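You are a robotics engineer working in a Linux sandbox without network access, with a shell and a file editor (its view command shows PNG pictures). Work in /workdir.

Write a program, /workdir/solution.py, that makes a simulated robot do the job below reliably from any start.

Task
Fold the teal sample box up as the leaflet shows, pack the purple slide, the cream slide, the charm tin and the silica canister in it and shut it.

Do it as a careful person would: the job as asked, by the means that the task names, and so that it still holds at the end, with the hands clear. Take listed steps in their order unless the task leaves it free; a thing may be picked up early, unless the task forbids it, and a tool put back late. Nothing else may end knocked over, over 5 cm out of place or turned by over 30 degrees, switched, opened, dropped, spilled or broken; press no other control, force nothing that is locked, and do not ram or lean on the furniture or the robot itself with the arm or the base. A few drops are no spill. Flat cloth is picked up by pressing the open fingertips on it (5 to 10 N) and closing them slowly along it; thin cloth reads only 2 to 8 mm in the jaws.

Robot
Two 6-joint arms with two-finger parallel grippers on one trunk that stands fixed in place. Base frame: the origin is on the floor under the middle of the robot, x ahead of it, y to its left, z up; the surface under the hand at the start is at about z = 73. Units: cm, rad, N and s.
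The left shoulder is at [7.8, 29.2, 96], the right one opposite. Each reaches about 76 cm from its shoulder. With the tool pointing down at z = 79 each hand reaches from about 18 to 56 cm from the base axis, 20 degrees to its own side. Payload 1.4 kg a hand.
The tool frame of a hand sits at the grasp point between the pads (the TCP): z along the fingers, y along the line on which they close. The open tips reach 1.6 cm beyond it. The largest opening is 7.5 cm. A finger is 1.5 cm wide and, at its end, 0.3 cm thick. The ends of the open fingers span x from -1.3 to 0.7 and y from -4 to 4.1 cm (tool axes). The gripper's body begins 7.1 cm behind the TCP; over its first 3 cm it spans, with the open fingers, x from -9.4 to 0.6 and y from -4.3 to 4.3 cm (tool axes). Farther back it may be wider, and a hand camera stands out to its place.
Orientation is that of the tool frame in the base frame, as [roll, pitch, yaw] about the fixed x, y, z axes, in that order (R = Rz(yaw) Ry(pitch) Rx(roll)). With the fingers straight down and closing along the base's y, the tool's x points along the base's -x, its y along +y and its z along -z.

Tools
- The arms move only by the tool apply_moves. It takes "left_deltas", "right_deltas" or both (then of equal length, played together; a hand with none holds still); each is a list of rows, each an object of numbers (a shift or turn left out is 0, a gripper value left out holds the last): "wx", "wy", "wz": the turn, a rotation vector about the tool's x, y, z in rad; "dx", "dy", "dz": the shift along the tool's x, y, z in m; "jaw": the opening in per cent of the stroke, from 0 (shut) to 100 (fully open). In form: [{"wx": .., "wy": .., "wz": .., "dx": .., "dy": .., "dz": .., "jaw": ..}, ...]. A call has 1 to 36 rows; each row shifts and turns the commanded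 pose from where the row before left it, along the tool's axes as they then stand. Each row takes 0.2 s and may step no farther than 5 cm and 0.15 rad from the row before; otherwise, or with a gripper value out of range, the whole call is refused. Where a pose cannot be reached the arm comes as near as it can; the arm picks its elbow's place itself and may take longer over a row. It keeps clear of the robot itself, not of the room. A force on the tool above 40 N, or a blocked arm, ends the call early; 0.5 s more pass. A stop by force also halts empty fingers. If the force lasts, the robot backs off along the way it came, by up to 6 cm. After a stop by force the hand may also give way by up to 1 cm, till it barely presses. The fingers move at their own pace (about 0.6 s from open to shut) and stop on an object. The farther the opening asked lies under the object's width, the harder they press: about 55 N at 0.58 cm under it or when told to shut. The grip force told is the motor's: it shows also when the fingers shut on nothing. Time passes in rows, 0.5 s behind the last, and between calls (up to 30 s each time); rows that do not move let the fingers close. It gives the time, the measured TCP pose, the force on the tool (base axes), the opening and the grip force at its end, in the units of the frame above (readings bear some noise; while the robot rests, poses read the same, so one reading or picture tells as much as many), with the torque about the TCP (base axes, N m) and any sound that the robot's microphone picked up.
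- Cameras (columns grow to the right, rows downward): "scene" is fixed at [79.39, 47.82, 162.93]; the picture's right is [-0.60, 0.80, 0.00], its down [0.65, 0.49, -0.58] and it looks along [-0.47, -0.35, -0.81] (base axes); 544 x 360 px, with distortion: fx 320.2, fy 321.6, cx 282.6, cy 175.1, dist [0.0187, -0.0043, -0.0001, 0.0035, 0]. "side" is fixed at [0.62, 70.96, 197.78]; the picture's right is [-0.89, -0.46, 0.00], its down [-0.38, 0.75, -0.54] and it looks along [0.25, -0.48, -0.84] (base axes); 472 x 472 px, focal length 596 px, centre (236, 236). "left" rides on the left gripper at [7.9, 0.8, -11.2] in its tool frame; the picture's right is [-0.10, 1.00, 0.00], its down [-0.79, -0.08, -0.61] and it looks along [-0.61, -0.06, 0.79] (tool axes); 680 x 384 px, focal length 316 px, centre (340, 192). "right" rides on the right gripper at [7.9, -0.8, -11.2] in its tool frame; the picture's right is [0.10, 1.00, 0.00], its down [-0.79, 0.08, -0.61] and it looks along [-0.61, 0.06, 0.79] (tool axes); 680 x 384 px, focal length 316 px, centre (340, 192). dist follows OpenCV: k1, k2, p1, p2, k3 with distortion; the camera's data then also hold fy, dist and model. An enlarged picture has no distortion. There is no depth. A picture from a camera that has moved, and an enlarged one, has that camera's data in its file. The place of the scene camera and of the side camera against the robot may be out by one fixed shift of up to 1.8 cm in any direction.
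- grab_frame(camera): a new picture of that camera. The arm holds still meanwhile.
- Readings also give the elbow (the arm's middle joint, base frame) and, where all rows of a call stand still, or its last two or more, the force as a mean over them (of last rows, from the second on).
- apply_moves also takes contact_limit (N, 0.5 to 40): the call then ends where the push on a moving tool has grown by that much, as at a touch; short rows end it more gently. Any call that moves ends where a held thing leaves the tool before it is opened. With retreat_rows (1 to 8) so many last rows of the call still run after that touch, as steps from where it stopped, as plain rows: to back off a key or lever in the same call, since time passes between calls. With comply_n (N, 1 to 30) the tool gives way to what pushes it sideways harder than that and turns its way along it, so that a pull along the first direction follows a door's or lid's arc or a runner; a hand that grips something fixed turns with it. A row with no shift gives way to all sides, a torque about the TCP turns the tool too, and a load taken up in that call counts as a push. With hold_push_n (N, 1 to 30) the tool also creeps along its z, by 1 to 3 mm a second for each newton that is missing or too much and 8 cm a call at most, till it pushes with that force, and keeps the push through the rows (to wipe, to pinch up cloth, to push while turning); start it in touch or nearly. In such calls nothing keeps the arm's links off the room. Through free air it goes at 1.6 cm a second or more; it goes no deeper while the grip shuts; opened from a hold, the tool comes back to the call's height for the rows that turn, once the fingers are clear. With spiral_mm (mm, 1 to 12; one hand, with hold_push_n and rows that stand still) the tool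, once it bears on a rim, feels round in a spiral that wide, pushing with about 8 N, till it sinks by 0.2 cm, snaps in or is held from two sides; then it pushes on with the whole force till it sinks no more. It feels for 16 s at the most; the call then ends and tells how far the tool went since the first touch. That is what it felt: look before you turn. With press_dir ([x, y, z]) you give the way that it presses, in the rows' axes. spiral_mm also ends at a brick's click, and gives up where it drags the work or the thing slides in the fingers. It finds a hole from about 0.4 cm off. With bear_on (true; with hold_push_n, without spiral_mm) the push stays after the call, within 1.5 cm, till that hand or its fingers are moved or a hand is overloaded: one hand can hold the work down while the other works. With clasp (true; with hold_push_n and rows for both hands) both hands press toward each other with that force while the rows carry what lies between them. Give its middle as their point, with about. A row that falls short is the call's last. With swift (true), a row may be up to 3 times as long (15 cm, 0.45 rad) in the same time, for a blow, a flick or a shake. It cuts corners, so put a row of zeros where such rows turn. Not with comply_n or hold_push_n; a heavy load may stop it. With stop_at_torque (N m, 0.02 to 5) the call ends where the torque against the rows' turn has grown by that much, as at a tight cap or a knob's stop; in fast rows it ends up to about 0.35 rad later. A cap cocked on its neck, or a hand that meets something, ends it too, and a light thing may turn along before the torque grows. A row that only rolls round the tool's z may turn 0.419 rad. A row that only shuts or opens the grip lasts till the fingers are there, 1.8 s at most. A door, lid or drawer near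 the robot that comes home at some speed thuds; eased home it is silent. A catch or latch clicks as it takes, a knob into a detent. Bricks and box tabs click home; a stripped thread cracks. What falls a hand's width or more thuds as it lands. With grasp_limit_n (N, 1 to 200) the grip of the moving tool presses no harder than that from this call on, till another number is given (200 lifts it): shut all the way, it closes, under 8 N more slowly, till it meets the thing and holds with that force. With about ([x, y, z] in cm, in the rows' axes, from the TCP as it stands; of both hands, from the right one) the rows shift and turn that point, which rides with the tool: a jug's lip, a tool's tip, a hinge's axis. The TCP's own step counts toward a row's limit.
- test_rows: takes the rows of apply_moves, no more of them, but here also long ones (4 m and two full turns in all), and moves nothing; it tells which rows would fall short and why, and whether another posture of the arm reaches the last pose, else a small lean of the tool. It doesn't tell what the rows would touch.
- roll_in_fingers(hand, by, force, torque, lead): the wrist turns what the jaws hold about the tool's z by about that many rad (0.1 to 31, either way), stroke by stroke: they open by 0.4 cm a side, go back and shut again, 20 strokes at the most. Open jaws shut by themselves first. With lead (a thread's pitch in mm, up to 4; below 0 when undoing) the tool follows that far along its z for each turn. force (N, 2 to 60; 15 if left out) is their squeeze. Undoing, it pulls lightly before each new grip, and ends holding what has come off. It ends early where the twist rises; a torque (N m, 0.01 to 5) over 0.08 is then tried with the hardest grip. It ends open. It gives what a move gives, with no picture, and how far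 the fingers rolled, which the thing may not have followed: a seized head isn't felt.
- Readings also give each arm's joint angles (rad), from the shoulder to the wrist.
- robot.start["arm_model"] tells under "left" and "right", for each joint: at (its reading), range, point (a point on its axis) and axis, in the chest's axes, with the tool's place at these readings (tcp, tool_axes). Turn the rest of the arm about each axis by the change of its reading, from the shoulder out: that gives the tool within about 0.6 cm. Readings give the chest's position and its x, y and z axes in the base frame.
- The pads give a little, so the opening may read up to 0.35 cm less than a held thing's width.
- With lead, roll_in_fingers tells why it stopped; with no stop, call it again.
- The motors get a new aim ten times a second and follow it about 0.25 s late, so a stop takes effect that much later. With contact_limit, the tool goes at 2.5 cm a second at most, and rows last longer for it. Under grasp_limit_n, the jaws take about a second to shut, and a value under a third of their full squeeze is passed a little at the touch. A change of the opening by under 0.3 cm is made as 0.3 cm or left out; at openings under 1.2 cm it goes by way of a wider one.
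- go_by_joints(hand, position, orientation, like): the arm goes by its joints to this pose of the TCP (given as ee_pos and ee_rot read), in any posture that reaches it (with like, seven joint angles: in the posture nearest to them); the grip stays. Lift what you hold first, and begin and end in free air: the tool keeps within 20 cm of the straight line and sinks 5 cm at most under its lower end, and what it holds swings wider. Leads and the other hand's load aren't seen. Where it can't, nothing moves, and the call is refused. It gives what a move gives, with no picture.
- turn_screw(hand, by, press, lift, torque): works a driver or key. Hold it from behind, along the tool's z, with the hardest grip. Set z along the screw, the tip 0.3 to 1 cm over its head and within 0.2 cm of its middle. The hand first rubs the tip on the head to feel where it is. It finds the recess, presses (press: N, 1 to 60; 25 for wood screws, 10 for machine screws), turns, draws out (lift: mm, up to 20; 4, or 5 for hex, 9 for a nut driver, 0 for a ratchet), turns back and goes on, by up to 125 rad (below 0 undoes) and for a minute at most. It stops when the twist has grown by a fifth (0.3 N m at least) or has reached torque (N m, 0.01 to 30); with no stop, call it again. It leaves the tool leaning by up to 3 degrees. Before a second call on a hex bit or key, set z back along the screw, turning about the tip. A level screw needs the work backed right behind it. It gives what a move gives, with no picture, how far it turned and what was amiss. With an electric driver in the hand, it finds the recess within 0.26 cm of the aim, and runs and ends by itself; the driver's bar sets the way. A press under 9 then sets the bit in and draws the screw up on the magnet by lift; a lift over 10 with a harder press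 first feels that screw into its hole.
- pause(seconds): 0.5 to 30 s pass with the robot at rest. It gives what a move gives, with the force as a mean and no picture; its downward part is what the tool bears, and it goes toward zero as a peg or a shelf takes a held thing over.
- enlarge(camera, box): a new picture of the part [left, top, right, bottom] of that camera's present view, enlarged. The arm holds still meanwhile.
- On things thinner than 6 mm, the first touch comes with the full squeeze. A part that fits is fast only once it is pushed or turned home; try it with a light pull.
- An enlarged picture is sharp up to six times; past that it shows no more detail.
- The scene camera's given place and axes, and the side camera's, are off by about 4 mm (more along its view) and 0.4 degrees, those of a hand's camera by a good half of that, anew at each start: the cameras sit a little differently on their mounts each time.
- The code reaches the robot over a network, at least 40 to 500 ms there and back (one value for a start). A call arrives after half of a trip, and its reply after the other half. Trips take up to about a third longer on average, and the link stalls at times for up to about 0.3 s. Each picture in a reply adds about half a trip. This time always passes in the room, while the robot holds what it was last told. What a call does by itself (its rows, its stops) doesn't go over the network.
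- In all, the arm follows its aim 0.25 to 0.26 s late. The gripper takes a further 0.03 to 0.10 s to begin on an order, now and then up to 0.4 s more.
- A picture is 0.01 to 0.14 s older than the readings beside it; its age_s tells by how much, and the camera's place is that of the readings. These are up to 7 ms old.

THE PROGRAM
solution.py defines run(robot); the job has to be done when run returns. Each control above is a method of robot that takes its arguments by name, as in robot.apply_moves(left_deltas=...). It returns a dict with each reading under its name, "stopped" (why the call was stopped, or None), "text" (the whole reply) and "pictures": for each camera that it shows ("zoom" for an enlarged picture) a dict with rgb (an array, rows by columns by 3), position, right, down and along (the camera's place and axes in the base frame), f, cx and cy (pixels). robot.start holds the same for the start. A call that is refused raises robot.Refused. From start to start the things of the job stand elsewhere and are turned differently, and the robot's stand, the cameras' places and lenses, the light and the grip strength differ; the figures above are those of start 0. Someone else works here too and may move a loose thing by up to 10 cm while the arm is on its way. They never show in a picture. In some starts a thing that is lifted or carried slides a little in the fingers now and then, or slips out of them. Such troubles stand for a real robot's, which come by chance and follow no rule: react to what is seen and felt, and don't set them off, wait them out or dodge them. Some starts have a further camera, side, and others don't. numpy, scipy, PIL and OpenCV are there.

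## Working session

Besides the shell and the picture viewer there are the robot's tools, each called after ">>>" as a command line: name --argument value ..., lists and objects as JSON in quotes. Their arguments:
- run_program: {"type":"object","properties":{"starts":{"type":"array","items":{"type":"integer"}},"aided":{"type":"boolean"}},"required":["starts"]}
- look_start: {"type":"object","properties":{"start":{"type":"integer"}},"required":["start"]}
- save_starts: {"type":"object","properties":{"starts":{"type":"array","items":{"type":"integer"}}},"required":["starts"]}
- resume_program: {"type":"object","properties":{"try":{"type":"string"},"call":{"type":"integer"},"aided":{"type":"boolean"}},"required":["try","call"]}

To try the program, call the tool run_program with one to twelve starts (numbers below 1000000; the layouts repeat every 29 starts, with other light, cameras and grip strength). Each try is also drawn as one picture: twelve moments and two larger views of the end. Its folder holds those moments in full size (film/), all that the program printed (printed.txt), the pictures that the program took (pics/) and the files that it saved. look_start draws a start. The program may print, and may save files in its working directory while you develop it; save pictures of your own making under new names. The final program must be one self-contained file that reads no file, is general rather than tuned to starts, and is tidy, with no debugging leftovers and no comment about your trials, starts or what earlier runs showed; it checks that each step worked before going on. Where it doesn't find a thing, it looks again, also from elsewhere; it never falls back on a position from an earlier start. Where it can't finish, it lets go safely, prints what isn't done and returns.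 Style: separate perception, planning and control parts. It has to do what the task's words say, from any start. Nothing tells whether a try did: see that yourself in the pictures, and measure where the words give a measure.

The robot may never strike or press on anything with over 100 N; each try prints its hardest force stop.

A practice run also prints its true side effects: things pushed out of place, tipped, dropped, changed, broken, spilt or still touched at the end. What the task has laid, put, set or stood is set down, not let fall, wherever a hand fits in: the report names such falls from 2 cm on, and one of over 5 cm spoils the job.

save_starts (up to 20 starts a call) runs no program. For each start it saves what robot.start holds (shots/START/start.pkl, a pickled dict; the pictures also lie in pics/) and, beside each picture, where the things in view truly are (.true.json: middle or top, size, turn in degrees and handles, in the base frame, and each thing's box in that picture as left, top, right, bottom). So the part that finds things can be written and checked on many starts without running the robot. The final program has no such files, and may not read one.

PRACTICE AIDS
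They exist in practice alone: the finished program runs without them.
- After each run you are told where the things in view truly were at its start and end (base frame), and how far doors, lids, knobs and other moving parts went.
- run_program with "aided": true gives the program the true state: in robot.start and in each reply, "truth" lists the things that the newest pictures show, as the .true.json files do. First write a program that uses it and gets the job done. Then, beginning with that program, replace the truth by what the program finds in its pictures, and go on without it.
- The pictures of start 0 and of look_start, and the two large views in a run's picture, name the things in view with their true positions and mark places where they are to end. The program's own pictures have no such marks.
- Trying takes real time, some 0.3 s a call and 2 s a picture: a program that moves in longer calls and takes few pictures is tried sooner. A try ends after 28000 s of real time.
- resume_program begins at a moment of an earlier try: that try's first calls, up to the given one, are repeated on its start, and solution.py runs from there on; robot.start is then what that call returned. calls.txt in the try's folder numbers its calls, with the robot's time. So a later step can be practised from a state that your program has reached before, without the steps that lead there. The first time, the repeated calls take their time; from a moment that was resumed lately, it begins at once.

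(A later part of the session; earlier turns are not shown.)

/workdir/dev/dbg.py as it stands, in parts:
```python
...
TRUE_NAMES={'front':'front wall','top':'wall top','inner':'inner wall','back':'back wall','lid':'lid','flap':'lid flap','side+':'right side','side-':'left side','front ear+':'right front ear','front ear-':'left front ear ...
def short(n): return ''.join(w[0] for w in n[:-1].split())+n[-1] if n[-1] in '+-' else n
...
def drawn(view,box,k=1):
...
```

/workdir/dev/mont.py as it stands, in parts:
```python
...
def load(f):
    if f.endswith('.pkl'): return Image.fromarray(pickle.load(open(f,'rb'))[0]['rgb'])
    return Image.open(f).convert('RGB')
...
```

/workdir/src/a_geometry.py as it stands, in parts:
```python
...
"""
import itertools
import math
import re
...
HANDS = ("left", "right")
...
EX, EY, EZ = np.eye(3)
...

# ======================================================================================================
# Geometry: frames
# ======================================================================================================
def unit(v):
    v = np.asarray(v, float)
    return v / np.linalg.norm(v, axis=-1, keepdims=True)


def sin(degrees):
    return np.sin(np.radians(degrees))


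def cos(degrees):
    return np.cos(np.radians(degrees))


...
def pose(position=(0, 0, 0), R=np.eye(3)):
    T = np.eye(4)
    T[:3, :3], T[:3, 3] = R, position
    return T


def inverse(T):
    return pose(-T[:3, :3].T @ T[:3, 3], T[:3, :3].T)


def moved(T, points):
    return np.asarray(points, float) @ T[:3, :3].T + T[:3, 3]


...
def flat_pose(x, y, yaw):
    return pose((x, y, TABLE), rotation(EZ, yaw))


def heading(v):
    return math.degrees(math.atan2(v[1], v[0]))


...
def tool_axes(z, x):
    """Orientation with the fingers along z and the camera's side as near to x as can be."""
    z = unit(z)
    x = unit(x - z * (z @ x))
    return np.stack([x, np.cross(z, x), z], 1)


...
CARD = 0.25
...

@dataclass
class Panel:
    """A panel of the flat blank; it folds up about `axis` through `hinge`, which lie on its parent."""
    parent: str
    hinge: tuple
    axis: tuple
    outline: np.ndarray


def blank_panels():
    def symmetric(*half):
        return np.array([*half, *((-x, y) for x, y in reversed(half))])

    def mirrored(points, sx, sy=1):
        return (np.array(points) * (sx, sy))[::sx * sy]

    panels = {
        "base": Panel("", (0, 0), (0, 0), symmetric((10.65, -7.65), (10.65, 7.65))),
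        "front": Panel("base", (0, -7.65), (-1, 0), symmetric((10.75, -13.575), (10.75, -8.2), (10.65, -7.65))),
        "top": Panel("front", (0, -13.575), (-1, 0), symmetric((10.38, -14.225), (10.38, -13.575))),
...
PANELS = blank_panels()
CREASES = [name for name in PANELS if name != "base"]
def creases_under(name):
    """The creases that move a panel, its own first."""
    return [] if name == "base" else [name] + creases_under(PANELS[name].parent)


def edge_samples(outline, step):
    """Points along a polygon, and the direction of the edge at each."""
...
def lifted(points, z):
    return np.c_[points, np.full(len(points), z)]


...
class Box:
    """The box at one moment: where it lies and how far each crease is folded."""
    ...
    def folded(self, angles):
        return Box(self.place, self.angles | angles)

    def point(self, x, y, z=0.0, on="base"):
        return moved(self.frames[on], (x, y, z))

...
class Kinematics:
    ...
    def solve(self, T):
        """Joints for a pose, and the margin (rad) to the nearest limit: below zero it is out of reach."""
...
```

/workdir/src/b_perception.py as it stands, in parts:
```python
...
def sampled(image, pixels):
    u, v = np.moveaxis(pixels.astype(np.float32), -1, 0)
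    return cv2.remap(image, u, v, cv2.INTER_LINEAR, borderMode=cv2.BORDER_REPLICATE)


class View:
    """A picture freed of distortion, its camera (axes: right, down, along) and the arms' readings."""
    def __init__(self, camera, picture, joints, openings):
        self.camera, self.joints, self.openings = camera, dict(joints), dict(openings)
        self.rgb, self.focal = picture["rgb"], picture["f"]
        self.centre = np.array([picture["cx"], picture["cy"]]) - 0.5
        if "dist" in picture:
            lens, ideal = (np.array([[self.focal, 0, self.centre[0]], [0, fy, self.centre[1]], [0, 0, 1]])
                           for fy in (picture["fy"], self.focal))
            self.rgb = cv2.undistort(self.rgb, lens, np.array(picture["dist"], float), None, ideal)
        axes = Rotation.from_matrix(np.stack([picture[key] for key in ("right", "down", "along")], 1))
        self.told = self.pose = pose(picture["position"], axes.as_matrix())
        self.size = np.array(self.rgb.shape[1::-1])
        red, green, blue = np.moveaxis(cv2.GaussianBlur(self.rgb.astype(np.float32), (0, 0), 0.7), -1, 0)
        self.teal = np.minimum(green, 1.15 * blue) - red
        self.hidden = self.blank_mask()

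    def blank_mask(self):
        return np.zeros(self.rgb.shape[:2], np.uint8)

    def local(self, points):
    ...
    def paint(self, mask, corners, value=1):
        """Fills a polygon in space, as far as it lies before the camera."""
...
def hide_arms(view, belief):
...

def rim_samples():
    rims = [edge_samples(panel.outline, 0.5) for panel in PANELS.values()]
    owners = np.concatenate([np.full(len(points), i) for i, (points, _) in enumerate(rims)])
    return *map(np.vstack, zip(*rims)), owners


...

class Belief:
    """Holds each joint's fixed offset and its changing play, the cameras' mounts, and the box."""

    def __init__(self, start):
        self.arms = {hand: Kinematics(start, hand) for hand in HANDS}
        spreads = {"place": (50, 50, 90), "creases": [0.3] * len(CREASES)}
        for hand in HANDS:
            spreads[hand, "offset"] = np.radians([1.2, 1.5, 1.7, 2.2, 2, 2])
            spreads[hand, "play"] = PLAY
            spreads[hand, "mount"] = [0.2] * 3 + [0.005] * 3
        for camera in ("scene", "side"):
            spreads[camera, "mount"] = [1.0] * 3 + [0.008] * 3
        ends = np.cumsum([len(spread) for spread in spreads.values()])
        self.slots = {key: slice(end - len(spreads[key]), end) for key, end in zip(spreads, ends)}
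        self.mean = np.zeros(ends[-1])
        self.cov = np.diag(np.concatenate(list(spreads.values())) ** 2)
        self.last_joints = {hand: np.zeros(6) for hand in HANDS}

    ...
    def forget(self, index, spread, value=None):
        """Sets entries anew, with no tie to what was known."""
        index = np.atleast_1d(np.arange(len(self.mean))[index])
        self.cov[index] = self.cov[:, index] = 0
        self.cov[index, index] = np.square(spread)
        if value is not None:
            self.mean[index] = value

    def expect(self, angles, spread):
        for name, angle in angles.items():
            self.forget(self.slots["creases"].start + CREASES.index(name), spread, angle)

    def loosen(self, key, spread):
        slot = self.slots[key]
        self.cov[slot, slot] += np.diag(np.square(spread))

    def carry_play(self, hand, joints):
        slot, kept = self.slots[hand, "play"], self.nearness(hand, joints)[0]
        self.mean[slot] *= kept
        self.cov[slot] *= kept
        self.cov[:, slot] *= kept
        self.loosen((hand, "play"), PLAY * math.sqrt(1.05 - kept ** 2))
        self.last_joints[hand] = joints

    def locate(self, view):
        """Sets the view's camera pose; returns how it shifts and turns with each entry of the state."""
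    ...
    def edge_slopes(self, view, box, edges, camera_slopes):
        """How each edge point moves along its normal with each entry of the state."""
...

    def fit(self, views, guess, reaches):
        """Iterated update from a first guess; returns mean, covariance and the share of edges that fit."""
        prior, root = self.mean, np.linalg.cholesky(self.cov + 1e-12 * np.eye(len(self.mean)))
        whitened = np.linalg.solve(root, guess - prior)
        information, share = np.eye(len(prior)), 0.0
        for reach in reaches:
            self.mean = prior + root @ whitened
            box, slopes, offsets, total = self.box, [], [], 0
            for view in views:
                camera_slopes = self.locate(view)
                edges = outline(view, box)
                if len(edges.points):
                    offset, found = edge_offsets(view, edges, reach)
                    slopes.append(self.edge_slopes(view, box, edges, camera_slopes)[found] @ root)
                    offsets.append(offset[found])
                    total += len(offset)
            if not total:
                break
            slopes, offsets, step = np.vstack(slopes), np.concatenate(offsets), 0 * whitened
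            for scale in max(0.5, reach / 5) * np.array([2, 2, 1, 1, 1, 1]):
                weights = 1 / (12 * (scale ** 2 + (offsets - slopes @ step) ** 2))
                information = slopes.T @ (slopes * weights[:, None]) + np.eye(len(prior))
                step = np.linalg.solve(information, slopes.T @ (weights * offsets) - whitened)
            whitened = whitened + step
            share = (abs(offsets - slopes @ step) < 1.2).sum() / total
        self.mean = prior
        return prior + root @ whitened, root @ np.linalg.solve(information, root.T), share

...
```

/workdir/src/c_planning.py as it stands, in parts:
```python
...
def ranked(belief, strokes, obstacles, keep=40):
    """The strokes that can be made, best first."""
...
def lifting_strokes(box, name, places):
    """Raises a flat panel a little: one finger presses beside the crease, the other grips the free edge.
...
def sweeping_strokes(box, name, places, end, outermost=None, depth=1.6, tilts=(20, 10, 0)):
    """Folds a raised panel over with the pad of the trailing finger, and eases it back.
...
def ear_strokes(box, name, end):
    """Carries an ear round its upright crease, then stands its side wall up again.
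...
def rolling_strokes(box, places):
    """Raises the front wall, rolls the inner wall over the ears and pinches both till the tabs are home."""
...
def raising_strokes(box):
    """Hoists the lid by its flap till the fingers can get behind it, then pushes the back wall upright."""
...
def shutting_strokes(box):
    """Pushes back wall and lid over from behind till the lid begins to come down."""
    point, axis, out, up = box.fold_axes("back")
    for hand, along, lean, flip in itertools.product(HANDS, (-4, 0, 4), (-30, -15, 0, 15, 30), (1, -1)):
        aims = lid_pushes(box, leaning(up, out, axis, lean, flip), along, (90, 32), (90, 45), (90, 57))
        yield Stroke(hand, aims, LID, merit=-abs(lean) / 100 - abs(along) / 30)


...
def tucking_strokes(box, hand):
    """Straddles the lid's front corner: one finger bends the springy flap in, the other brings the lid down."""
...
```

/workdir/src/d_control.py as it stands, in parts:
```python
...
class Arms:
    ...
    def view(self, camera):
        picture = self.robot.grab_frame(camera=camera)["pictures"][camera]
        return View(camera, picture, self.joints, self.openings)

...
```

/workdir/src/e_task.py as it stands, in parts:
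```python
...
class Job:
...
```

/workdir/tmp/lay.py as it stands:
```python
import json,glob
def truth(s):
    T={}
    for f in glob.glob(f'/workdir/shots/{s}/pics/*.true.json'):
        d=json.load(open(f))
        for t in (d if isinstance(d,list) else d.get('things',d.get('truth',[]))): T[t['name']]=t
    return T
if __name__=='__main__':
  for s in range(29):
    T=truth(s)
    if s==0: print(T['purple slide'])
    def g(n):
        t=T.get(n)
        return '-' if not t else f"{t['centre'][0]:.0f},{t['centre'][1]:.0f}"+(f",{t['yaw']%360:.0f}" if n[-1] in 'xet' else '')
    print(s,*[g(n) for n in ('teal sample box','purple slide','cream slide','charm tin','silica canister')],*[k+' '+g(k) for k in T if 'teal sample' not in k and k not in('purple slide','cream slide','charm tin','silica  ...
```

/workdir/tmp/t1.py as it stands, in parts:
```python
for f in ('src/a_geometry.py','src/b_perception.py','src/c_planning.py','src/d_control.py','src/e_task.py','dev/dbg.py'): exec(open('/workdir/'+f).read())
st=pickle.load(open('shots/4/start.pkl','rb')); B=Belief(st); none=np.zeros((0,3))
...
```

View /workdir/tmp/a.png

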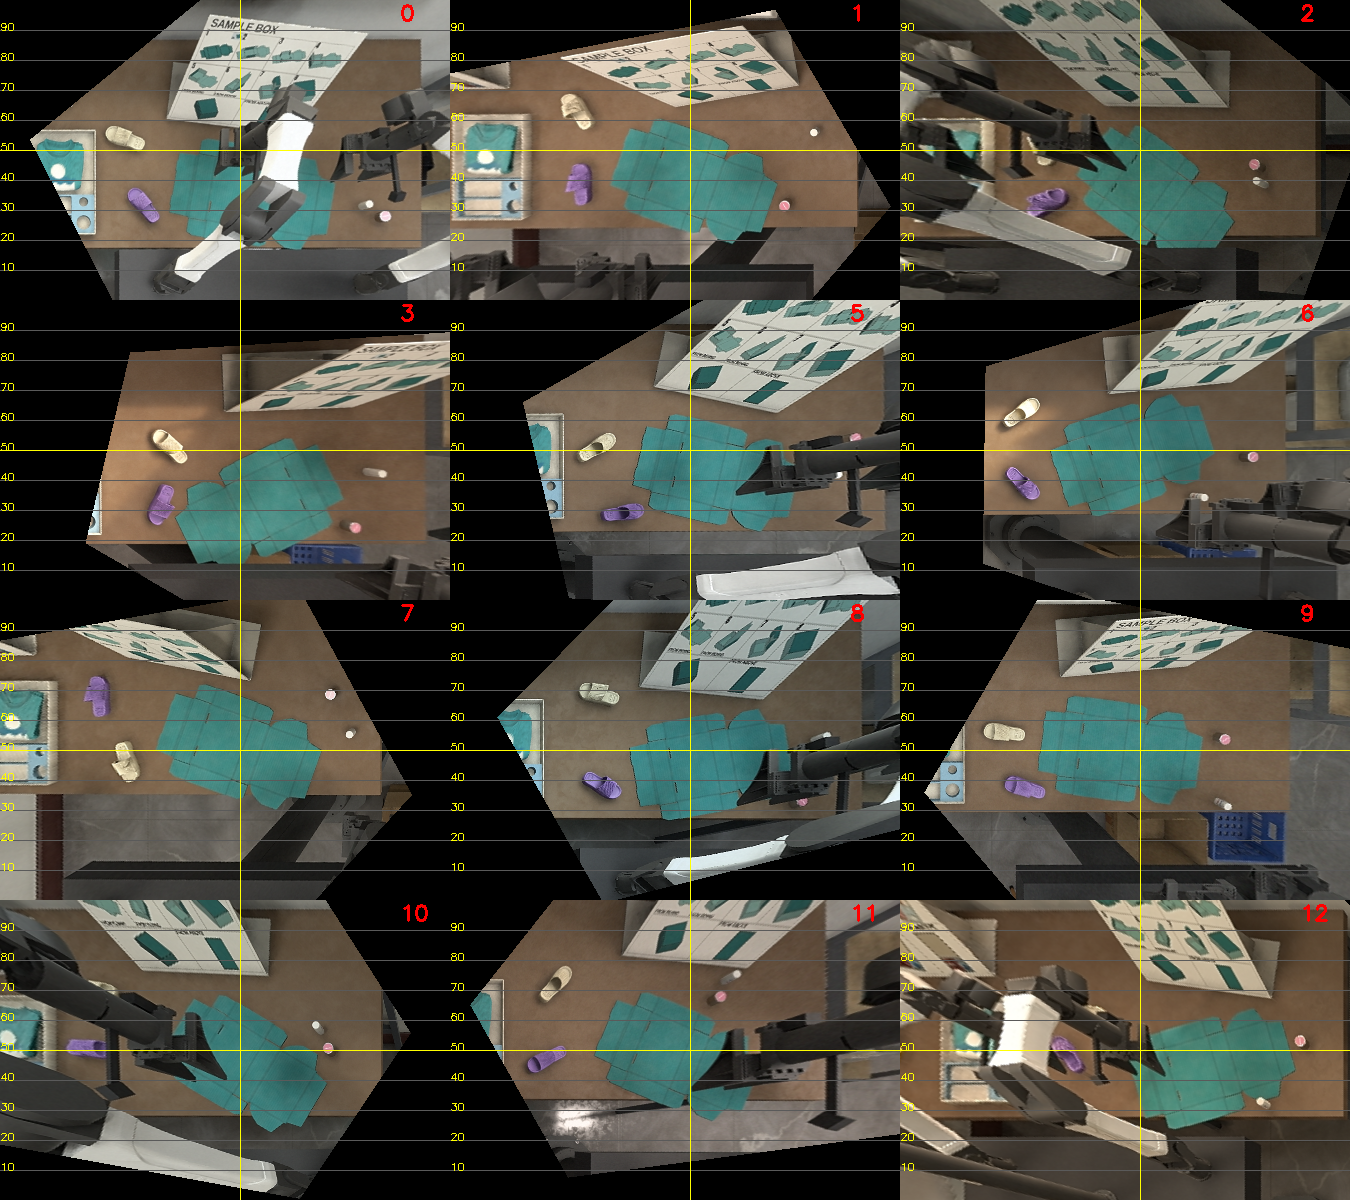

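```bash
cd /workdir && cat > tmp/lib.py <<'E'
import sys,glob,pickle,time
exec(''.join(open(f).read() for f in sorted(glob.glob('/workdir/src/[a-z]_*.py'))+['/workdir/dev/dbg.py']))
def start(s): return pickle.load(open(f'/workdir/shots/{s}/start.pkl','rb'))
E
cat > tmp/r1.py <<'E'
exec(open('/workdir/tmp/lib.py').read())
b=Belief(start(4)); arm=b.arms['left']; print(arm.foot,arm.shoulder,arm.lengths,np.degrees(arm.low),np.degrees(arm.high),arm.flange)
for z in (74.5,77,85):
  for t in (-30,-15,0,15,30,40,45,50,60):
    R=tool_axes((sin(t),0,-cos(t)),-EX); rs=np.arange(5,90,.5)
    m=arm.solve(np.array([pose(arm.foot+(r,0,z),R) for r in rs]))[1]; ok=rs[m>0.03]
    print((z,t),(ok.min(),ok.max()) if len(ok) else None,end=' ')
  print()
from lay import truth
for s in range(29):
    T=truth(s); bb=Belief(start(s)); out=[]
    for n,h in (('purple slide','left'),('cream slide','left'),('charm tin','right'),('silica canister','right')):
        d=np.array(T[n]['centre'])-bb.arms[h].foot; r=np.hypot(*d[:2])
        if r>56: out.append(f"{n[:4]} r={r:.0f} rel={(T[n]['yaw']+90-heading(d)+90)%180-90:.0f}")
    if out: print(s,out)
E
cd tmp && python3 r1.py | sed 's/np.float64//g'
```

```text
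[ 6.02 29.98  0.  ] [ 2.   -0.   96.01] [26.4  25.23  7.4 ] [-173.01 -178.01  -11.74  -74.26  -88.   -103.96] [147.99  27.99 161.26 101.74  88.   132.04] [[-0.   -0.    1.   16.63]
 [-0.24  0.97  0.   -1.07]
 [-0.97 -0.24 -0.   -4.28]
 [ 0.    0.    0.    1.  ]]
(74.5, -30) ((5.0), (35.5)) (74.5, -15) ((5.0), (42.0)) (74.5, 0) ((6.5), (48.0)) (74.5, 15) ((13.0), (54.5)) (74.5, 30) ((19.5), (61.0)) (74.5, 40) ((23.5), (64.5)) (74.5, 45) ((25.5), (66.5)) (74.5, 50) ((26.5), (68.0)) (74.5, 60) ((34.0), (71.0)) 
(77, -30) ((5.0), (34.5)) (77, -15) ((5.0), (42.0)) (77, 0) ((5.5), (48.0)) (77, 15) ((12.0), (54.5)) (77, 30) ((19.0), (60.5)) (77, 40) ((23.5), (64.5)) (77, 45) ((25.5), (66.5)) (77, 50) ((27.0), (68.0)) (77, 60) ((31.0), (71.0)) 
(85, -30) ((5.0), (30.5)) (85, -15) ((5.0), (39.0)) (85, 0) ((5.0), (46.5)) (85, 15) ((5.0), (53.0)) (85, 30) ((7.0), (59.5)) (85, 40) ((11.5), (63.5)) (85, 45) ((14.0), (65.5)) (85, 50) ((23.0), (67.5)) (85, 60) ((28.5), (71.0)) 
1 ['crea r=57 rel=30']
6 ['crea r=58 rel=-66']
7 ['purp r=64 rel=-8', 'char r=62 rel=68']
8 ['crea r=64 rel=72']
10 ['crea r=66 rel=70']
11 ['crea r=67 rel=-56', 'char r=65 rel=20', 'sili r=70 rel=20']
12 ['crea r=58 rel=-88']
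17 ['crea r=64 rel=12']
19 ['crea r=60 rel=49', 'char r=56 rel=-7']
20 ['crea r=58 rel=85']
23 ['sili r=64 rel=-23']
24 ['crea r=69 rel=81']
27 ['crea r=61 rel=-18']
28 ['purp r=67 rel=51', 'crea r=68 rel=-9']
```

```bash
cd /workdir && cat > tmp/r2.py <<'E'
exec(open('/workdir/tmp/lib.py').read())
j=Job.__new__(Job); j.belief=b=Belief(start(4)); j.obstacles=np.zeros((0,3))
def best(strokes):
    r=ranked(b,strokes,j.obstacles,4)
    return f"{r[0].hand[0]}{r[0].merit:5.2f}" if r else '  --  '
S={'side+':88,'side-':88}; E={n:93 for n in CREASES if 'ear' in n}; F={'front':90,'top':84,'inner':96}; W={'wing+':94,'wing-':94,'flap':47}
ops={'lift+':({},lambda x:lifting_strokes(x,'side+',(-3,0,3))),'lift-':({},lambda x:lifting_strokes(x,'side-',(-3,0,3))),
'swp+':({'side+':15},lambda x:sweeping_strokes(x,'side+',(-3,0,3),136)),'swp-':({'side-':15},lambda x:sweeping_strokes(x,'side-',(-3,0,3),136)),
**{short(n):(S,lambda x,n=n:ear_strokes(x,n,174)) for n in E},
'linner':(S|E,lambda x:lifting_strokes(x,'inner',(-1,0,1))),'spat':(S|E|{'inner':15},lambda x:sweeping_strokes(x,'front',(-1,0,1),92,'inner',4.2,(55,50,45))),
'roll':(S|E|{'front':45,'inner':12},lambda x:rolling_strokes(x,(-3,0,3))),
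'lw+':(S|E|F,lambda x:lifting_strokes(x,'wing+',(-1.5,0,1.5))),'lw-':(S|E|F,lambda x:lifting_strokes(x,'wing-',(-1.5,0,1.5))),
'sw+':(S|E|F|{'wing+':15},lambda x:sweeping_strokes(x,'wing+',(-1.5,0,1.5),172,depth=1.4)),'sw-':(S|E|F|{'wing-':15},lambda x:sweeping_strokes(x,'wing-',(-1.5,0,1.5),172,depth=1.4)),
'lflap':(S|E|F|W|{'flap':0},lambda x:lifting_strokes(x,'flap',(-3,0,3))),'raise':(S|E|F|W,lambda x:raising_strokes(x)),'shut':(S|E|F|W|{'back':35},lambda x:shutting_strokes(x)),
'tuck':(S|E|F|W|{'back':90,'lid':54},lambda x:tucking_strokes(x,'left'))}
print('      ',*[f'{k:6s}' for k in ops])
for x in (38,42,46):
  for y in (-6,2,10):
    print(f'{x} {y:3d}',*[best(f(Box(flat_pose(x,y,180),a))) for a,f in ops.values()],flush=True)
E
time python3 tmp/r2.py
```

```text
       lift+  lift-  swp+   swp-   fe+    be+    fe-    be-    linner spat   roll   lw+    lw-    sw+    sw-    lflap  raise  shut   tuck  
38  -6 r-0.99 r-0.07 l-0.35 r-0.27 l-0.70 r-0.68 l-0.29 r-0.13 l-0.08 l 0.00 l-0.03 r-0.57 r 0.00 r-0.33 r-0.17 r 0.00 r-0.35 r-0.20 l-0.30
38   2 r-1.04 l-0.09 r-0.35 l-0.43 l-0.69 r-0.70 l-0.16 r-0.29 l-0.08 l 0.00 l-0.03 r-0.46 r 0.00 r-0.33 r-0.17 r 0.00 r-0.03 r 0.00 l-0.15
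38  10 l-0.90 l 0.00 r-0.35 l-0.22 l-0.68 r-0.69 l-0.14 r-0.29 l-0.08 l 0.00 l-0.03 r-0.48 r 0.00 r-0.33 r-0.17 r 0.00 r-0.16 r 0.00 l-0.02
42  -6 r 0.00 r-0.27 l-0.17 r-0.42 l-0.25 r-0.25 l-0.30 r-0.30 l-0.08 l 0.00 l-0.03 r 0.00 r 0.00 r-0.17 r-0.33 r 0.00 r-0.35 r-0.20 l-0.30
42   2 l 0.00 l-0.73 l-0.17 l-0.56 l-0.25 r-0.25 l-0.30 r-0.30 l-0.08 l 0.00 l-0.03 r 0.00 r 0.00 r-0.16 r-0.33 r 0.00 r-0.16 r-0.05 l-0.15
42  10 l 0.00 l-0.11 l-0.17 l-0.38 l-0.25 r-0.25 l-0.30 r-0.30 l-0.08 l 0.00 l-0.03 r 0.00 r-0.00 l-0.14 r-0.37 r 0.00 r-0.30 r 0.00 l-0.15
46  -6 r 0.00   --   l 0.00   --   r-0.20 r-0.25 l-0.30 r-0.30 l-0.08 l 0.00 l-0.15 r 0.00   --   r 0.00   --   r 0.00 r-0.35 r-0.20 l-0.30
46   2 l-0.02   --   l 0.00   --   l-0.25 r-0.25 l-0.30 r-0.30 l-0.08 l 0.00 l-0.03 r 0.00   --   r 0.00 r-0.97 r 0.00 r-0.31 r-0.18 l-0.18
46  10 l 0.00   --   l 0.00   --   l-0.25 l-0.20 l-0.30   --   l-0.08 l 0.00 l-0.03 r 0.00   --   r 0.00 r-0.80 r 0.00 r-0.35 r 0.00 l-0.15
real	1m47.999s
user	1m48.099s
sys	0m0.045s
```

```bash
cd /workdir && ls runs/*/v*.vw | wc -l; ls runs/06[5-9]*/v*.vw runs/07[0-7]*/v*.vw | sed 's/runs\///;s/_start4//;s/.vw//' | tr '\n' ' '; cat > tmp/vw.py <<'E'
import sys,pickle,cv2,numpy as np
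ims=[pickle.load(open(f,'rb'))[4] for f in sys.argv[1:]]
while len(ims)%2: ims.append(0*ims[0])
cv2.imwrite('/workdir/tmp/a.png',np.vstack([np.hstack(ims[i:i+2]) for i in range(0,len(ims),2)])[...,::-1])
E
python3 tmp/vw.py $(ls runs/068*/v*.vw | tail -2) $(ls runs/075*/v*.vw | head -2) $(ls runs/077*/v*.vw | head -2)
```

```text
221
065/v459_left 065/v462_right 066/v459_left 066/v462_right 068/v459_left 068/v462_right 068/v480_left 068/v483_right 068/v501_left 068/v504_right 068/v545_left 068/v548_right 069/v501_left 069/v504_right 069/v535_left 069/v538_right 071/v535_left 071/v538_right 073/v392_left 073/v395_right 073/v413_left 073/v416_right 073/v434_right 073/v444_left 073/v447_right 073/v461_left 073/v464_right 074/v461_left 074/v464_right 075/v461_left 075/v464_right 075/v535_left 075/v538_right 076/v536_left 076/v539_right 076/v560_left 077/v536_left 077/v539_right 077/v563_left 
```

View /workdir/tmp/a.png

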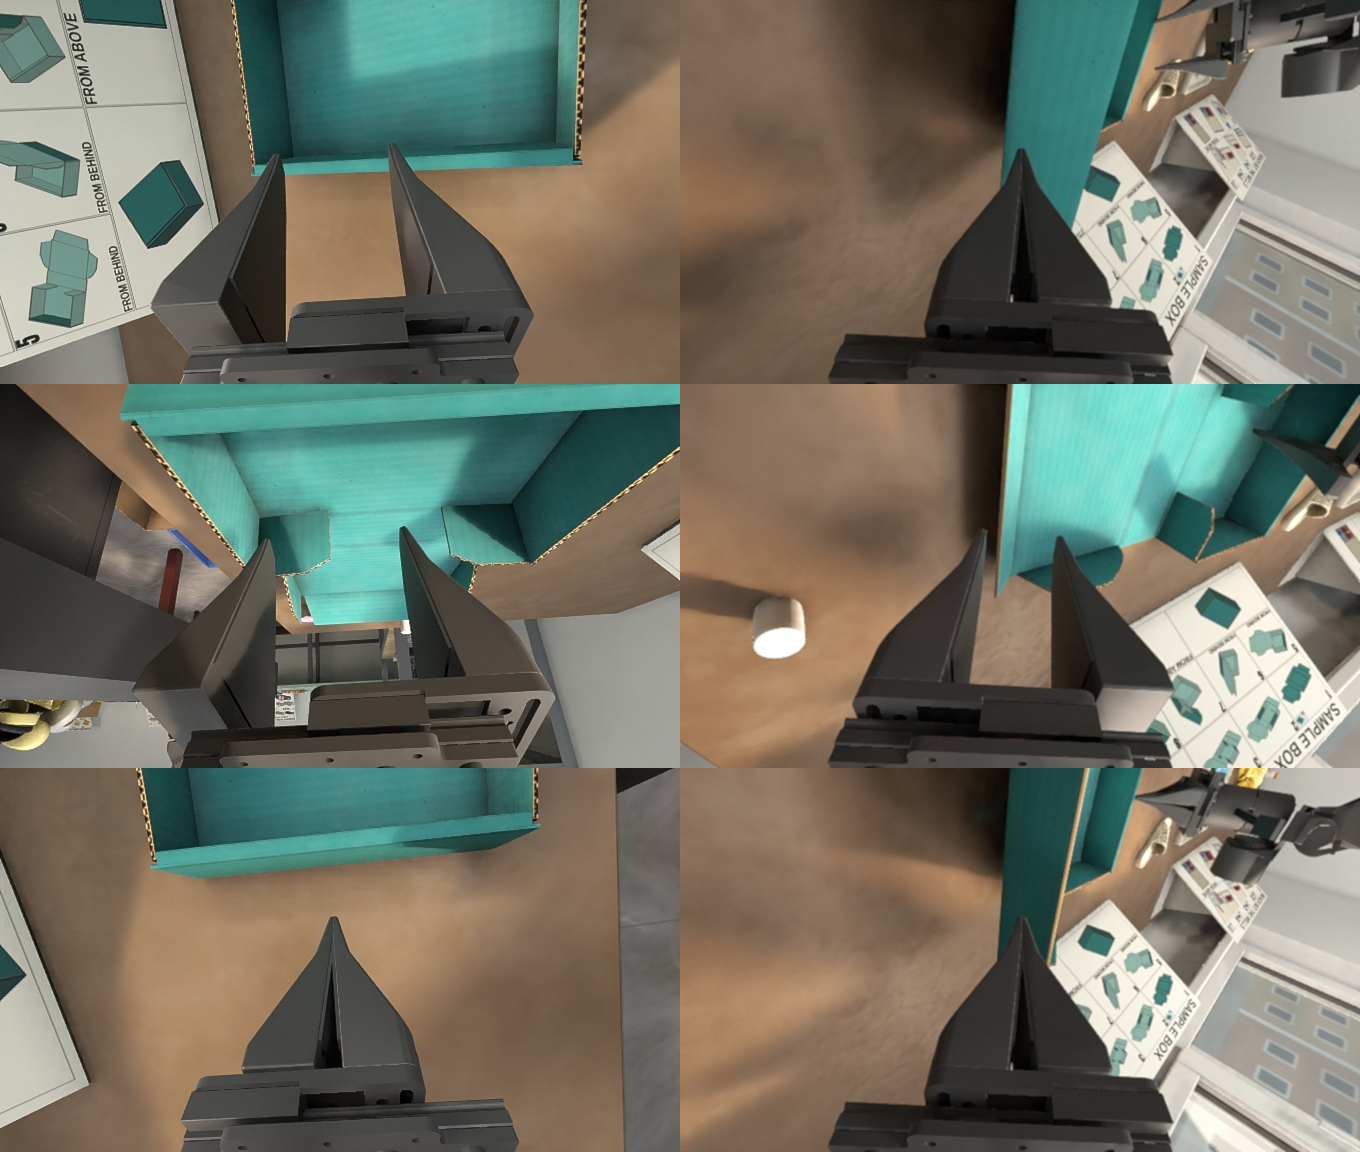

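```bash
cd /workdir && cp -r src dev/src_ctx7 && python3 - <<'E'
import re
s=open('src/b_perception.py').read()
s=s.replace('''        self.teal = np.minimum(green, 1.15 * blue) - red
''','''        self.teal = np.minimum(green, 1.15 * blue) - red
        self.tint = self.teal / (green + 20)
''')
a=s.index('def rim_samples():'); b=s.index('# ======================================================================================================\n# Perception: one Kalman')
s=s[:a]+'''def blank_chart():
    """The flat blank drawn in millimetres, each panel with its number from 1 on."""
    chart = np.zeros((700, 700), np.uint8)
    for i, panel in enumerate(PANELS.values()):
        cv2.fillPoly(chart, [np.round(panel.outline * 10 + 350).astype(np.int32)], i + 1)
    return chart


def panel_at(points):
    """The index of the panel at points of the flat blank; -1 beside it."""
    u, v = np.clip(np.round(points[:, :2] * 10 + 350), 0, 699).astype(int).T
    return CHART[v, u].astype(int) - 1


def rim_samples():
    rims = [edge_samples(panel.outline, 0.5) for panel in PANELS.values()]
    owners = np.concatenate([np.full(len(points), i) for i, (points, _) in enumerate(rims)])
    return *map(np.vstack, zip(*rims)), owners


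CHART = blank_chart()
RIM_POINTS, RIM_DIRECTIONS, RIM_OWNERS = rim_samples()
RIM_IS_CUT = panel_at(RIM_POINTS + 0.3 * RIM_DIRECTIONS[:, ::-1] * (1, -1)) < 0
RIM_IS_CUT |= np.isin(RIM_OWNERS, [i for i, name in enumerate(PANELS) if "ear" in name]) & (abs(RIM_POINTS[:, 1]) > 7.4)
MOVED_BY = np.array([[crease in creases_under(name) for crease in CREASES] for name in PANELS])


@dataclass
class Edges:
    """Points at which the box's teal ends in a picture, with their panels and their outward normals (pixels)."""
    points: np.ndarray
    owners: np.ndarray
    normals: np.ndarray


def covered(box, eye, points):
    """Whether a panel lies between the eye and each point."""
    hits = np.zeros(len(points), bool)
    for i, name in enumerate(PANELS):
        to_panel = inverse(box.frames[name])
        start, rays = moved(to_panel, eye), (points - eye) @ to_panel[:3, :3].T
        share = (CARD * (start[2] > 0) - start[2]) / (rays[:, 2] + 1e-9)
        hits |= (share > 0) & (share < 0.992) & (panel_at(start + share[:, None] * rays) == i)
    return hits


def silhouette(view, box):
    mask = view.blank_mask()
    for name, panel in PANELS.items():
        view.paint(mask, moved(box.frames[name], lifted(panel.outline, CARD / 2)))
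    return mask


def outline(view, box, inside=True):
    """The box's silhouette and, inside of it, the card's cut edges, which are brown."""
    eye = view.pose[:3, 3]
    points, along, outward, through = np.zeros((4, len(RIM_POINTS), 3))
    for i, name in enumerate(PANELS):
        frame, own = box.frames[name], RIM_OWNERS == i
        face = CARD if moved(inverse(frame), eye)[2] > CARD / 2 else 0
        points[own] = moved(frame, lifted(RIM_POINTS[own], face))
        along[own] = RIM_DIRECTIONS[own] @ frame[:3, :2].T
        outward[own], through[own] = np.cross(along[own], frame[:3, 2]), frame[:3, 2] * (CARD - 2 * face)
    pixels = view.pixels(points)
    normals = unit((view.pixels(points + 0.05 * along) - pixels)[:, ::-1] * (1, -1) + 1e-9)
    width = ((view.pixels(points + through) - pixels) * normals).sum(1)
    cut = RIM_IS_CUT & ((outward * (eye - points)).sum(1) > 0) & (abs(width) > 1.6) & inside
    normals *= np.sign(np.where(cut, width, ((view.pixels(points + 0.05 * outward) - pixels) * normals).sum(1)))[:, None]
    across = sampled(silhouette(view, box), pixels[:, None] + normals[:, None] * np.array([-2.5, 3, 4, 5.5])[:, None])
    kept = view.shows(points) & (across[:, 0] > 0) & (cut | ~across[:, 1:].any(1))
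    kept &= sampled(view.hidden, pixels[None])[0] == 0
    if inside:
        kept[kept] = ~(covered(box, eye, (points + cut[:, None] * through / 2)[kept]) & across[kept, 1:].any(1))
    return Edges(points[kept], RIM_OWNERS[kept], normals[kept])


def edge_offsets(view, edges, reach):
    """How far out (pixels) the step from teal to something else lies at each point, and if there is one."""
    if not len(edges.points):
        return np.zeros(0), np.zeros(0, bool)
    steps = np.arange(-reach - 3, reach + 3.01, 0.5)
    pixels = view.pixels(edges.points)[:, None] + edges.normals[:, None] * steps[:, None]
    teal, tint, hidden = (sampled(image, pixels) for image in (view.teal, view.tint, view.hidden))
    inner, outer, steps = tint[:, :-8], np.minimum(tint[:, 6:-2], tint[:, 8:]), steps[4:-4]
    drop = np.where((inner > 0.17) & (outer < 0.6 * inner) & (hidden[:, 8:] == 0), teal[:, 2:-6] - teal[:, 6:-2], 0)
    best = np.argmax(drop * (1 - 0.5 * abs(steps) / reach), 1).clip(1, len(steps) - 2)
    a, b, c = (drop[np.arange(len(best)), best + k] for k in (-1, 0, 1))
    return steps[best] + 0.5 * np.clip(0.5 * (a - c) / np.minimum(a - 2 * b + c, -1e-6), -1, 1), b > 6


def agreement(view, box):
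    """Counts the edge points that the picture bears out, less those that it does not."""
    offsets, found = edge_offsets(view, outline(view, box), 5)
    return (found * np.exp(-(offsets / 3) ** 2) - 0.4).sum()


def likeliest_place(view, box, anywhere):
    """The place (x, y, yaw) at which a box of this shape covers the most teal: near its last one, or anywhere."""
    small = view.shrunk(4)
    worth = np.where(small.tint > 0.17, 1.0, -1.0) * (small.hidden == 0)

    def score(place):
        return worth[silhouette(small, box.at(place)) > 0].sum()

    def climbed(place, strides):
        best = score(place)
        for stride in strides:
            for _ in range(8):
                tries = place + stride * np.vstack([np.eye(3), -np.eye(3)]) * (1, 1, 3)
                scores = [score(p) for p in tries]
                if max(scores) <= best:
                    break
                best, place = max(scores), tries[np.argmax(scores)]
        return best, place

    last = np.array([*box.place[:2, 3], heading(box.place[:, 0])])
    if anywhere:
        guesses = np.array(list(itertools.product((34, 42, 50), (-12, 0, 12), range(0, 360, 20))), float)
    else:
        guesses = last + list(itertools.product((-7, 0, 7), (-7, 0, 7), (-20, 0, 20)))
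    guesses = sorted(guesses, key=score, reverse=True)[:10 if anywhere else 3]
    return climbed(max((climbed(guess, (4, 2)) for guess in guesses), key=lambda result: result[0])[1], (1, 0.5))[1]


'''+s[b:]
s=s.replace('''    def blank_mask(self):
        return np.zeros(self.rgb.shape[:2], np.uint8)
''','''    def shrunk(self, factor):
        small = copy.copy(self)
        small.focal, small.centre = self.focal / factor, self.centre / factor
        small.rgb, small.tint, small.hidden = (image[::factor, ::factor] for image in (self.rgb, self.tint, self.hidden))
        return small

    def blank_mask(self):
        return np.zeros(self.rgb.shape[:2], np.uint8)
''')
a=s.index('    def fit(self, views')
s=s[:a]+'''    def fit(self, view, guess, reaches):
        """Iterated update from a first guess, with edges sought ever nearer; changes nothing yet."""
        prior, root = self.mean, np.linalg.cholesky(self.cov + 1e-12 * np.eye(len(self.mean)))
        whitened = np.linalg.solve(root, guess - prior)
        for reach in reaches:
            self.mean = prior + root @ whitened
            box, camera_slopes = self.box, self.locate(view)
            edges = outline(view, box, inside=reach <= 8)
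            offsets, found = edge_offsets(view, edges, reach)
            slopes, step = self.edge_slopes(view, box, edges, camera_slopes) @ root, 0 * whitened
            for scale in max(0.5, reach / 5) * np.array([2, 2, 1, 1, 1, 1]):
                weights = found / (12 * (scale ** 2 + (offsets - slopes @ step) ** 2))
                information = slopes.T @ (slopes * weights[:, None]) + np.eye(len(prior))
                step = np.linalg.solve(information, slopes.T @ (weights * offsets) - whitened)
            whitened = whitened + step
        self.mean = prior + root @ whitened
        self.locate(view)
        fit = Fit(self.mean, root @ np.linalg.solve(information, root.T), self.box, edges.owners,
                  found & (abs(offsets - slopes @ step) < 1.6))
        self.mean = prior
        return fit

    def with_best_angle(self, view, fit, name):
        """A guess with one crease at the angle that suits the picture best."""
        index = self.slots["creases"].start + CREASES.index(name)
        expected, spread = self.mean[index], math.sqrt(self.cov[index, index])
        angles = np.arange(max(0, expected - 3 * spread), min(130, expected + 3 * spread), 2.5)
        guess = fit.mean.copy()
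        guess[index] = max(angles, key=lambda angle: agreement(view, fit.box.folded({name: angle}))
                           - ((angle - expected) / spread) ** 2 / 2)
        return guess

    def settled(self, view, guess):
        """Fits the whole, then each crease that is in doubt."""
        fit = self.fit(view, guess, (30, 20, 12, 8, 5, 3))
        doubtful = [name for name in CREASES if self.spread(name) > 3]
        for name in doubtful:
            fit = self.fit(view, self.with_best_angle(view, fit, name), (5, 3))
        return self.fit(view, fit.mean, (3,))

    def update(self, view, anywhere=False):
        """Takes a hand camera's picture in, if the box can be made out in it; returns the fit or None."""
        self.carry_play(view.camera, view.joints[view.camera])
        self.locate(view)
        hide_arms(view, self)
        fit = None if anywhere else self.settled(view, self.mean)
        if not fit or fit.share() < 0.7:
            self.locate(view)
            guess, known = self.mean.copy(), self.cov.copy()
            guess[self.slots["place"]] = likeliest_place(view, self.box, anywhere)
            self.loosen("place", (50, 50, 500) if anywhere else (5, 5, 15))
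            elsewhere, self.cov = self.settled(view, guess), known
            if not fit or elsewhere.fitting.sum() > 1.3 * fit.fitting.sum() + 20:
                fit = elsewhere
        good = fit.share() > 0.6 and fit.fitting.sum() > 15
        if good:
            self.mean, self.cov = fit.mean, fit.cov
        self.locate(view)
        return fit if good else None
'''
s=s.replace('''class Belief:''','''@dataclass
class Fit:
    """A state that suits a picture, the panels of the edge points sought in it, and which of them were there."""
    mean: np.ndarray
    cov: np.ndarray
    box: Box
    owners: np.ndarray
    fitting: np.ndarray

    def share(self):
        return self.fitting.sum() / max(1, len(self.fitting))

    def shows(self, name):
        """Whether the edges that hang on this crease were made out."""
        fitting = self.fitting[MOVED_BY[self.owners, CREASES.index(name)]]
        return fitting.sum() >= max(7, 0.6 * len(fitting))


class Belief:''')
s=s.replace('''        for camera in ("scene", "side"):
            spreads[camera, "mount"] = [1.0] * 3 + [0.008] * 3
''','')
s=s.replace('''    def loosen(self, key''','''    def spread(self, name):
        return math.sqrt(np.diag(self.cov)[self.slots["creases"]][CREASES.index(name)])

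    def loosen(self, key''')
open('src/b_perception.py','w').write(s)
g=open('src/a_geometry.py').read()
g=g.replace('import itertools\n','import copy\nimport itertools\n')
g=g.replace('''    def point(self, x, y''','''    def at(self, place):
        """The same shape at another place (x, y, yaw)."""
        box = copy.copy(self)
        box.place = flat_pose(*place)
        box.frames = {name: box.place @ inverse(self.place) @ frame for name, frame in self.frames.items()}
        return box

    def point(self, x, y''')
open('src/a_geometry.py','w').write(g)
E
cat > tmp/p1.py <<'E'
exec(open('/workdir/tmp/lib.py').read())
rng=np.random.default_rng(0)
def load(f):
    cam,told,focal,centre,rgb,joints,openings,truth,fresh,mean=pickle.load(open(f,'rb'))
    v=View(cam,dict(rgb=rgb,f=focal,cx=centre[0]+.5,cy=centre[1]+.5,position=told[:3,3],right=told[:3,0],down=told[:3,1],along=told[:3,2]),joints,openings)
    return v,truth,fresh,mean
if __name__=='__main__':
  st=start(4); seen=set(); ims=[]
  for f in sorted(glob.glob('/workdir/runs/*_start4/v*.vw')):
    v,truth,fresh,mean=load(f); key=v.rgb[::40,::40].tobytes()[:0]+np.round(v.told,1).tobytes()
    if v.camera not in HANDS or key in seen: continue
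    seen.add(key); b=Belief(st); b.mean=mean[:len(b.mean)].copy(); b.last_joints=dict(v.joints)
    for h in HANDS: b.forget(b.slots[h,'offset'],np.radians([.2]*6)); b.forget(b.slots[h,'mount'],[.05]*3+[.002]*3)
    true=dict(b.box.angles); place=b['place'].copy()
    b.forget(b.slots['place'],(.5,.5,2),place+rng.normal(0,1,3)*(.4,.4,1))
    names=[n for n in CREASES if true[n]>5 and TRUE_NAMES[n] in fresh and n not in('top',)]
    names=list(rng.permutation(names)[:1]); b.expect({n:true[n]+rng.choice([-15,15]) for n in names},25)
    t=time.time(); fit=b.update(v); t=time.time()-t
    if not fit: print(f[14:-3],'NONE',f'{t:.1f}',end=' | '); ims.append(drawn(v,b.box)); continue
    for n in names:
        e=b.box.angles[n]-true[n]; ok=fit.shows(n) and b.spread(n)<2.5
        if ok and abs(e)>3: print(f[14:-3],short(n),f'{true[n]:.0f} e{e:.0f} s{b.spread(n):.1f} sh{fit.share():.2f}',end=' | '); ims.append(drawn(v,b.box))
        elif ok: print(f'{short(n)}:{e:.1f}',end=' ')
  ims=ims[:6]
  while len(ims)%2: ims.append(0*ims[0])
  cv2.imwrite('/workdir/tmp/a.png',np.vstack([np.hstack(ims[i:i+2]) for i in range(0,len(ims),2)])[...,::-1])
E
time python3 tmp/p1.py; cd tmp; python3 -c "
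from lay import truth
print({truth(s)['teal sample box']['centre'][2] for s in range(40)})"
```

```text
s+:-1.7 s+:0.2 s-:-0.5 s-:0.8 s-:-0.7 s-:0.6 s-:-0.8 s-:-1.2 029_start4/v100_right s- 80 e3 s1.1 sh0.96 | s+:1.1 030_start4/v105_left NONE 0.5 | s-:0.5 s-:1.4 s+:2.3 s+:0.5 s+:2.2 s-:-0.5 s-:0.5 s-:1.3 s-:1.0 s-:1.0 s+:-1.8 s-:0.6 s+:1.5 s-:2.2 s-:2.2 s-:2.2 fe+:0.0 fe-:-0.0 s-:1.1 035_start4/v188_left fe- 77 e3 s1.3 sh0.92 | 035_start4/v210_left NONE 0.4 | s+:1.3 s-:1.5 s-:1.5 s+:-0.5 be-:0.3 038_start4/v225_left NONE 0.5 | s+:1.9 s+:2.5 039_start4/v119_right s- 79 e-79 s2.1 sh0.97 | s+:-0.2 s-:1.1 s-:1.9 s-:1.2 s-:1.4 fe+:0.3 fe+:1.3 fe-:2.2 fe-:0.5 fe-:0.3 043_start4/v227_right NONE 0.5 | be+:-0.5 044_start4/v275_left NONE 0.4 | 045_start4/v275_left NONE 0.4 | 045_start4/v285_left NONE 0.5 | be+:-0.5 046_start4/v289_left NONE 0.4 | be+:-0.4 047_start4/v275_left NONE 0.5 | be-:-1.1 fe+:-1.7 front:-1.1 051_start4/v275_left NONE 0.5 | w+:-0.1 s-:0.4 w-:-0.1 w-:0.5 w-:0.5 be-:0.3 flap:1.6 flap:0.8 flap:1.4 068_start4/v459_left inner 97 e13 s0.6 sh0.68 | be-:-1.9 068_start4/v480_left NONE 0.4 | w-:1.2 068_start4/v545_left front 89 e5 s0.5 sh0.73 | flap:-0.2 s+:-0.0 s+:-0.2 073_start4/v395_right NONE 0.6 | 073_start4/v416_right NONE 0.6 | s-:-0.5 s-:-0.3 front:-0.7 076_start4/v539_right s- 90 e4 s2.2 sh0.80 | back:0.4 s-:0.3 077_start4/v563_left inner 96 e7 s0.5 sh0.93 | back:-0.8 {73.1}
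real	0m46.175s
user	0m45.122s
sys	0m0.441s
```

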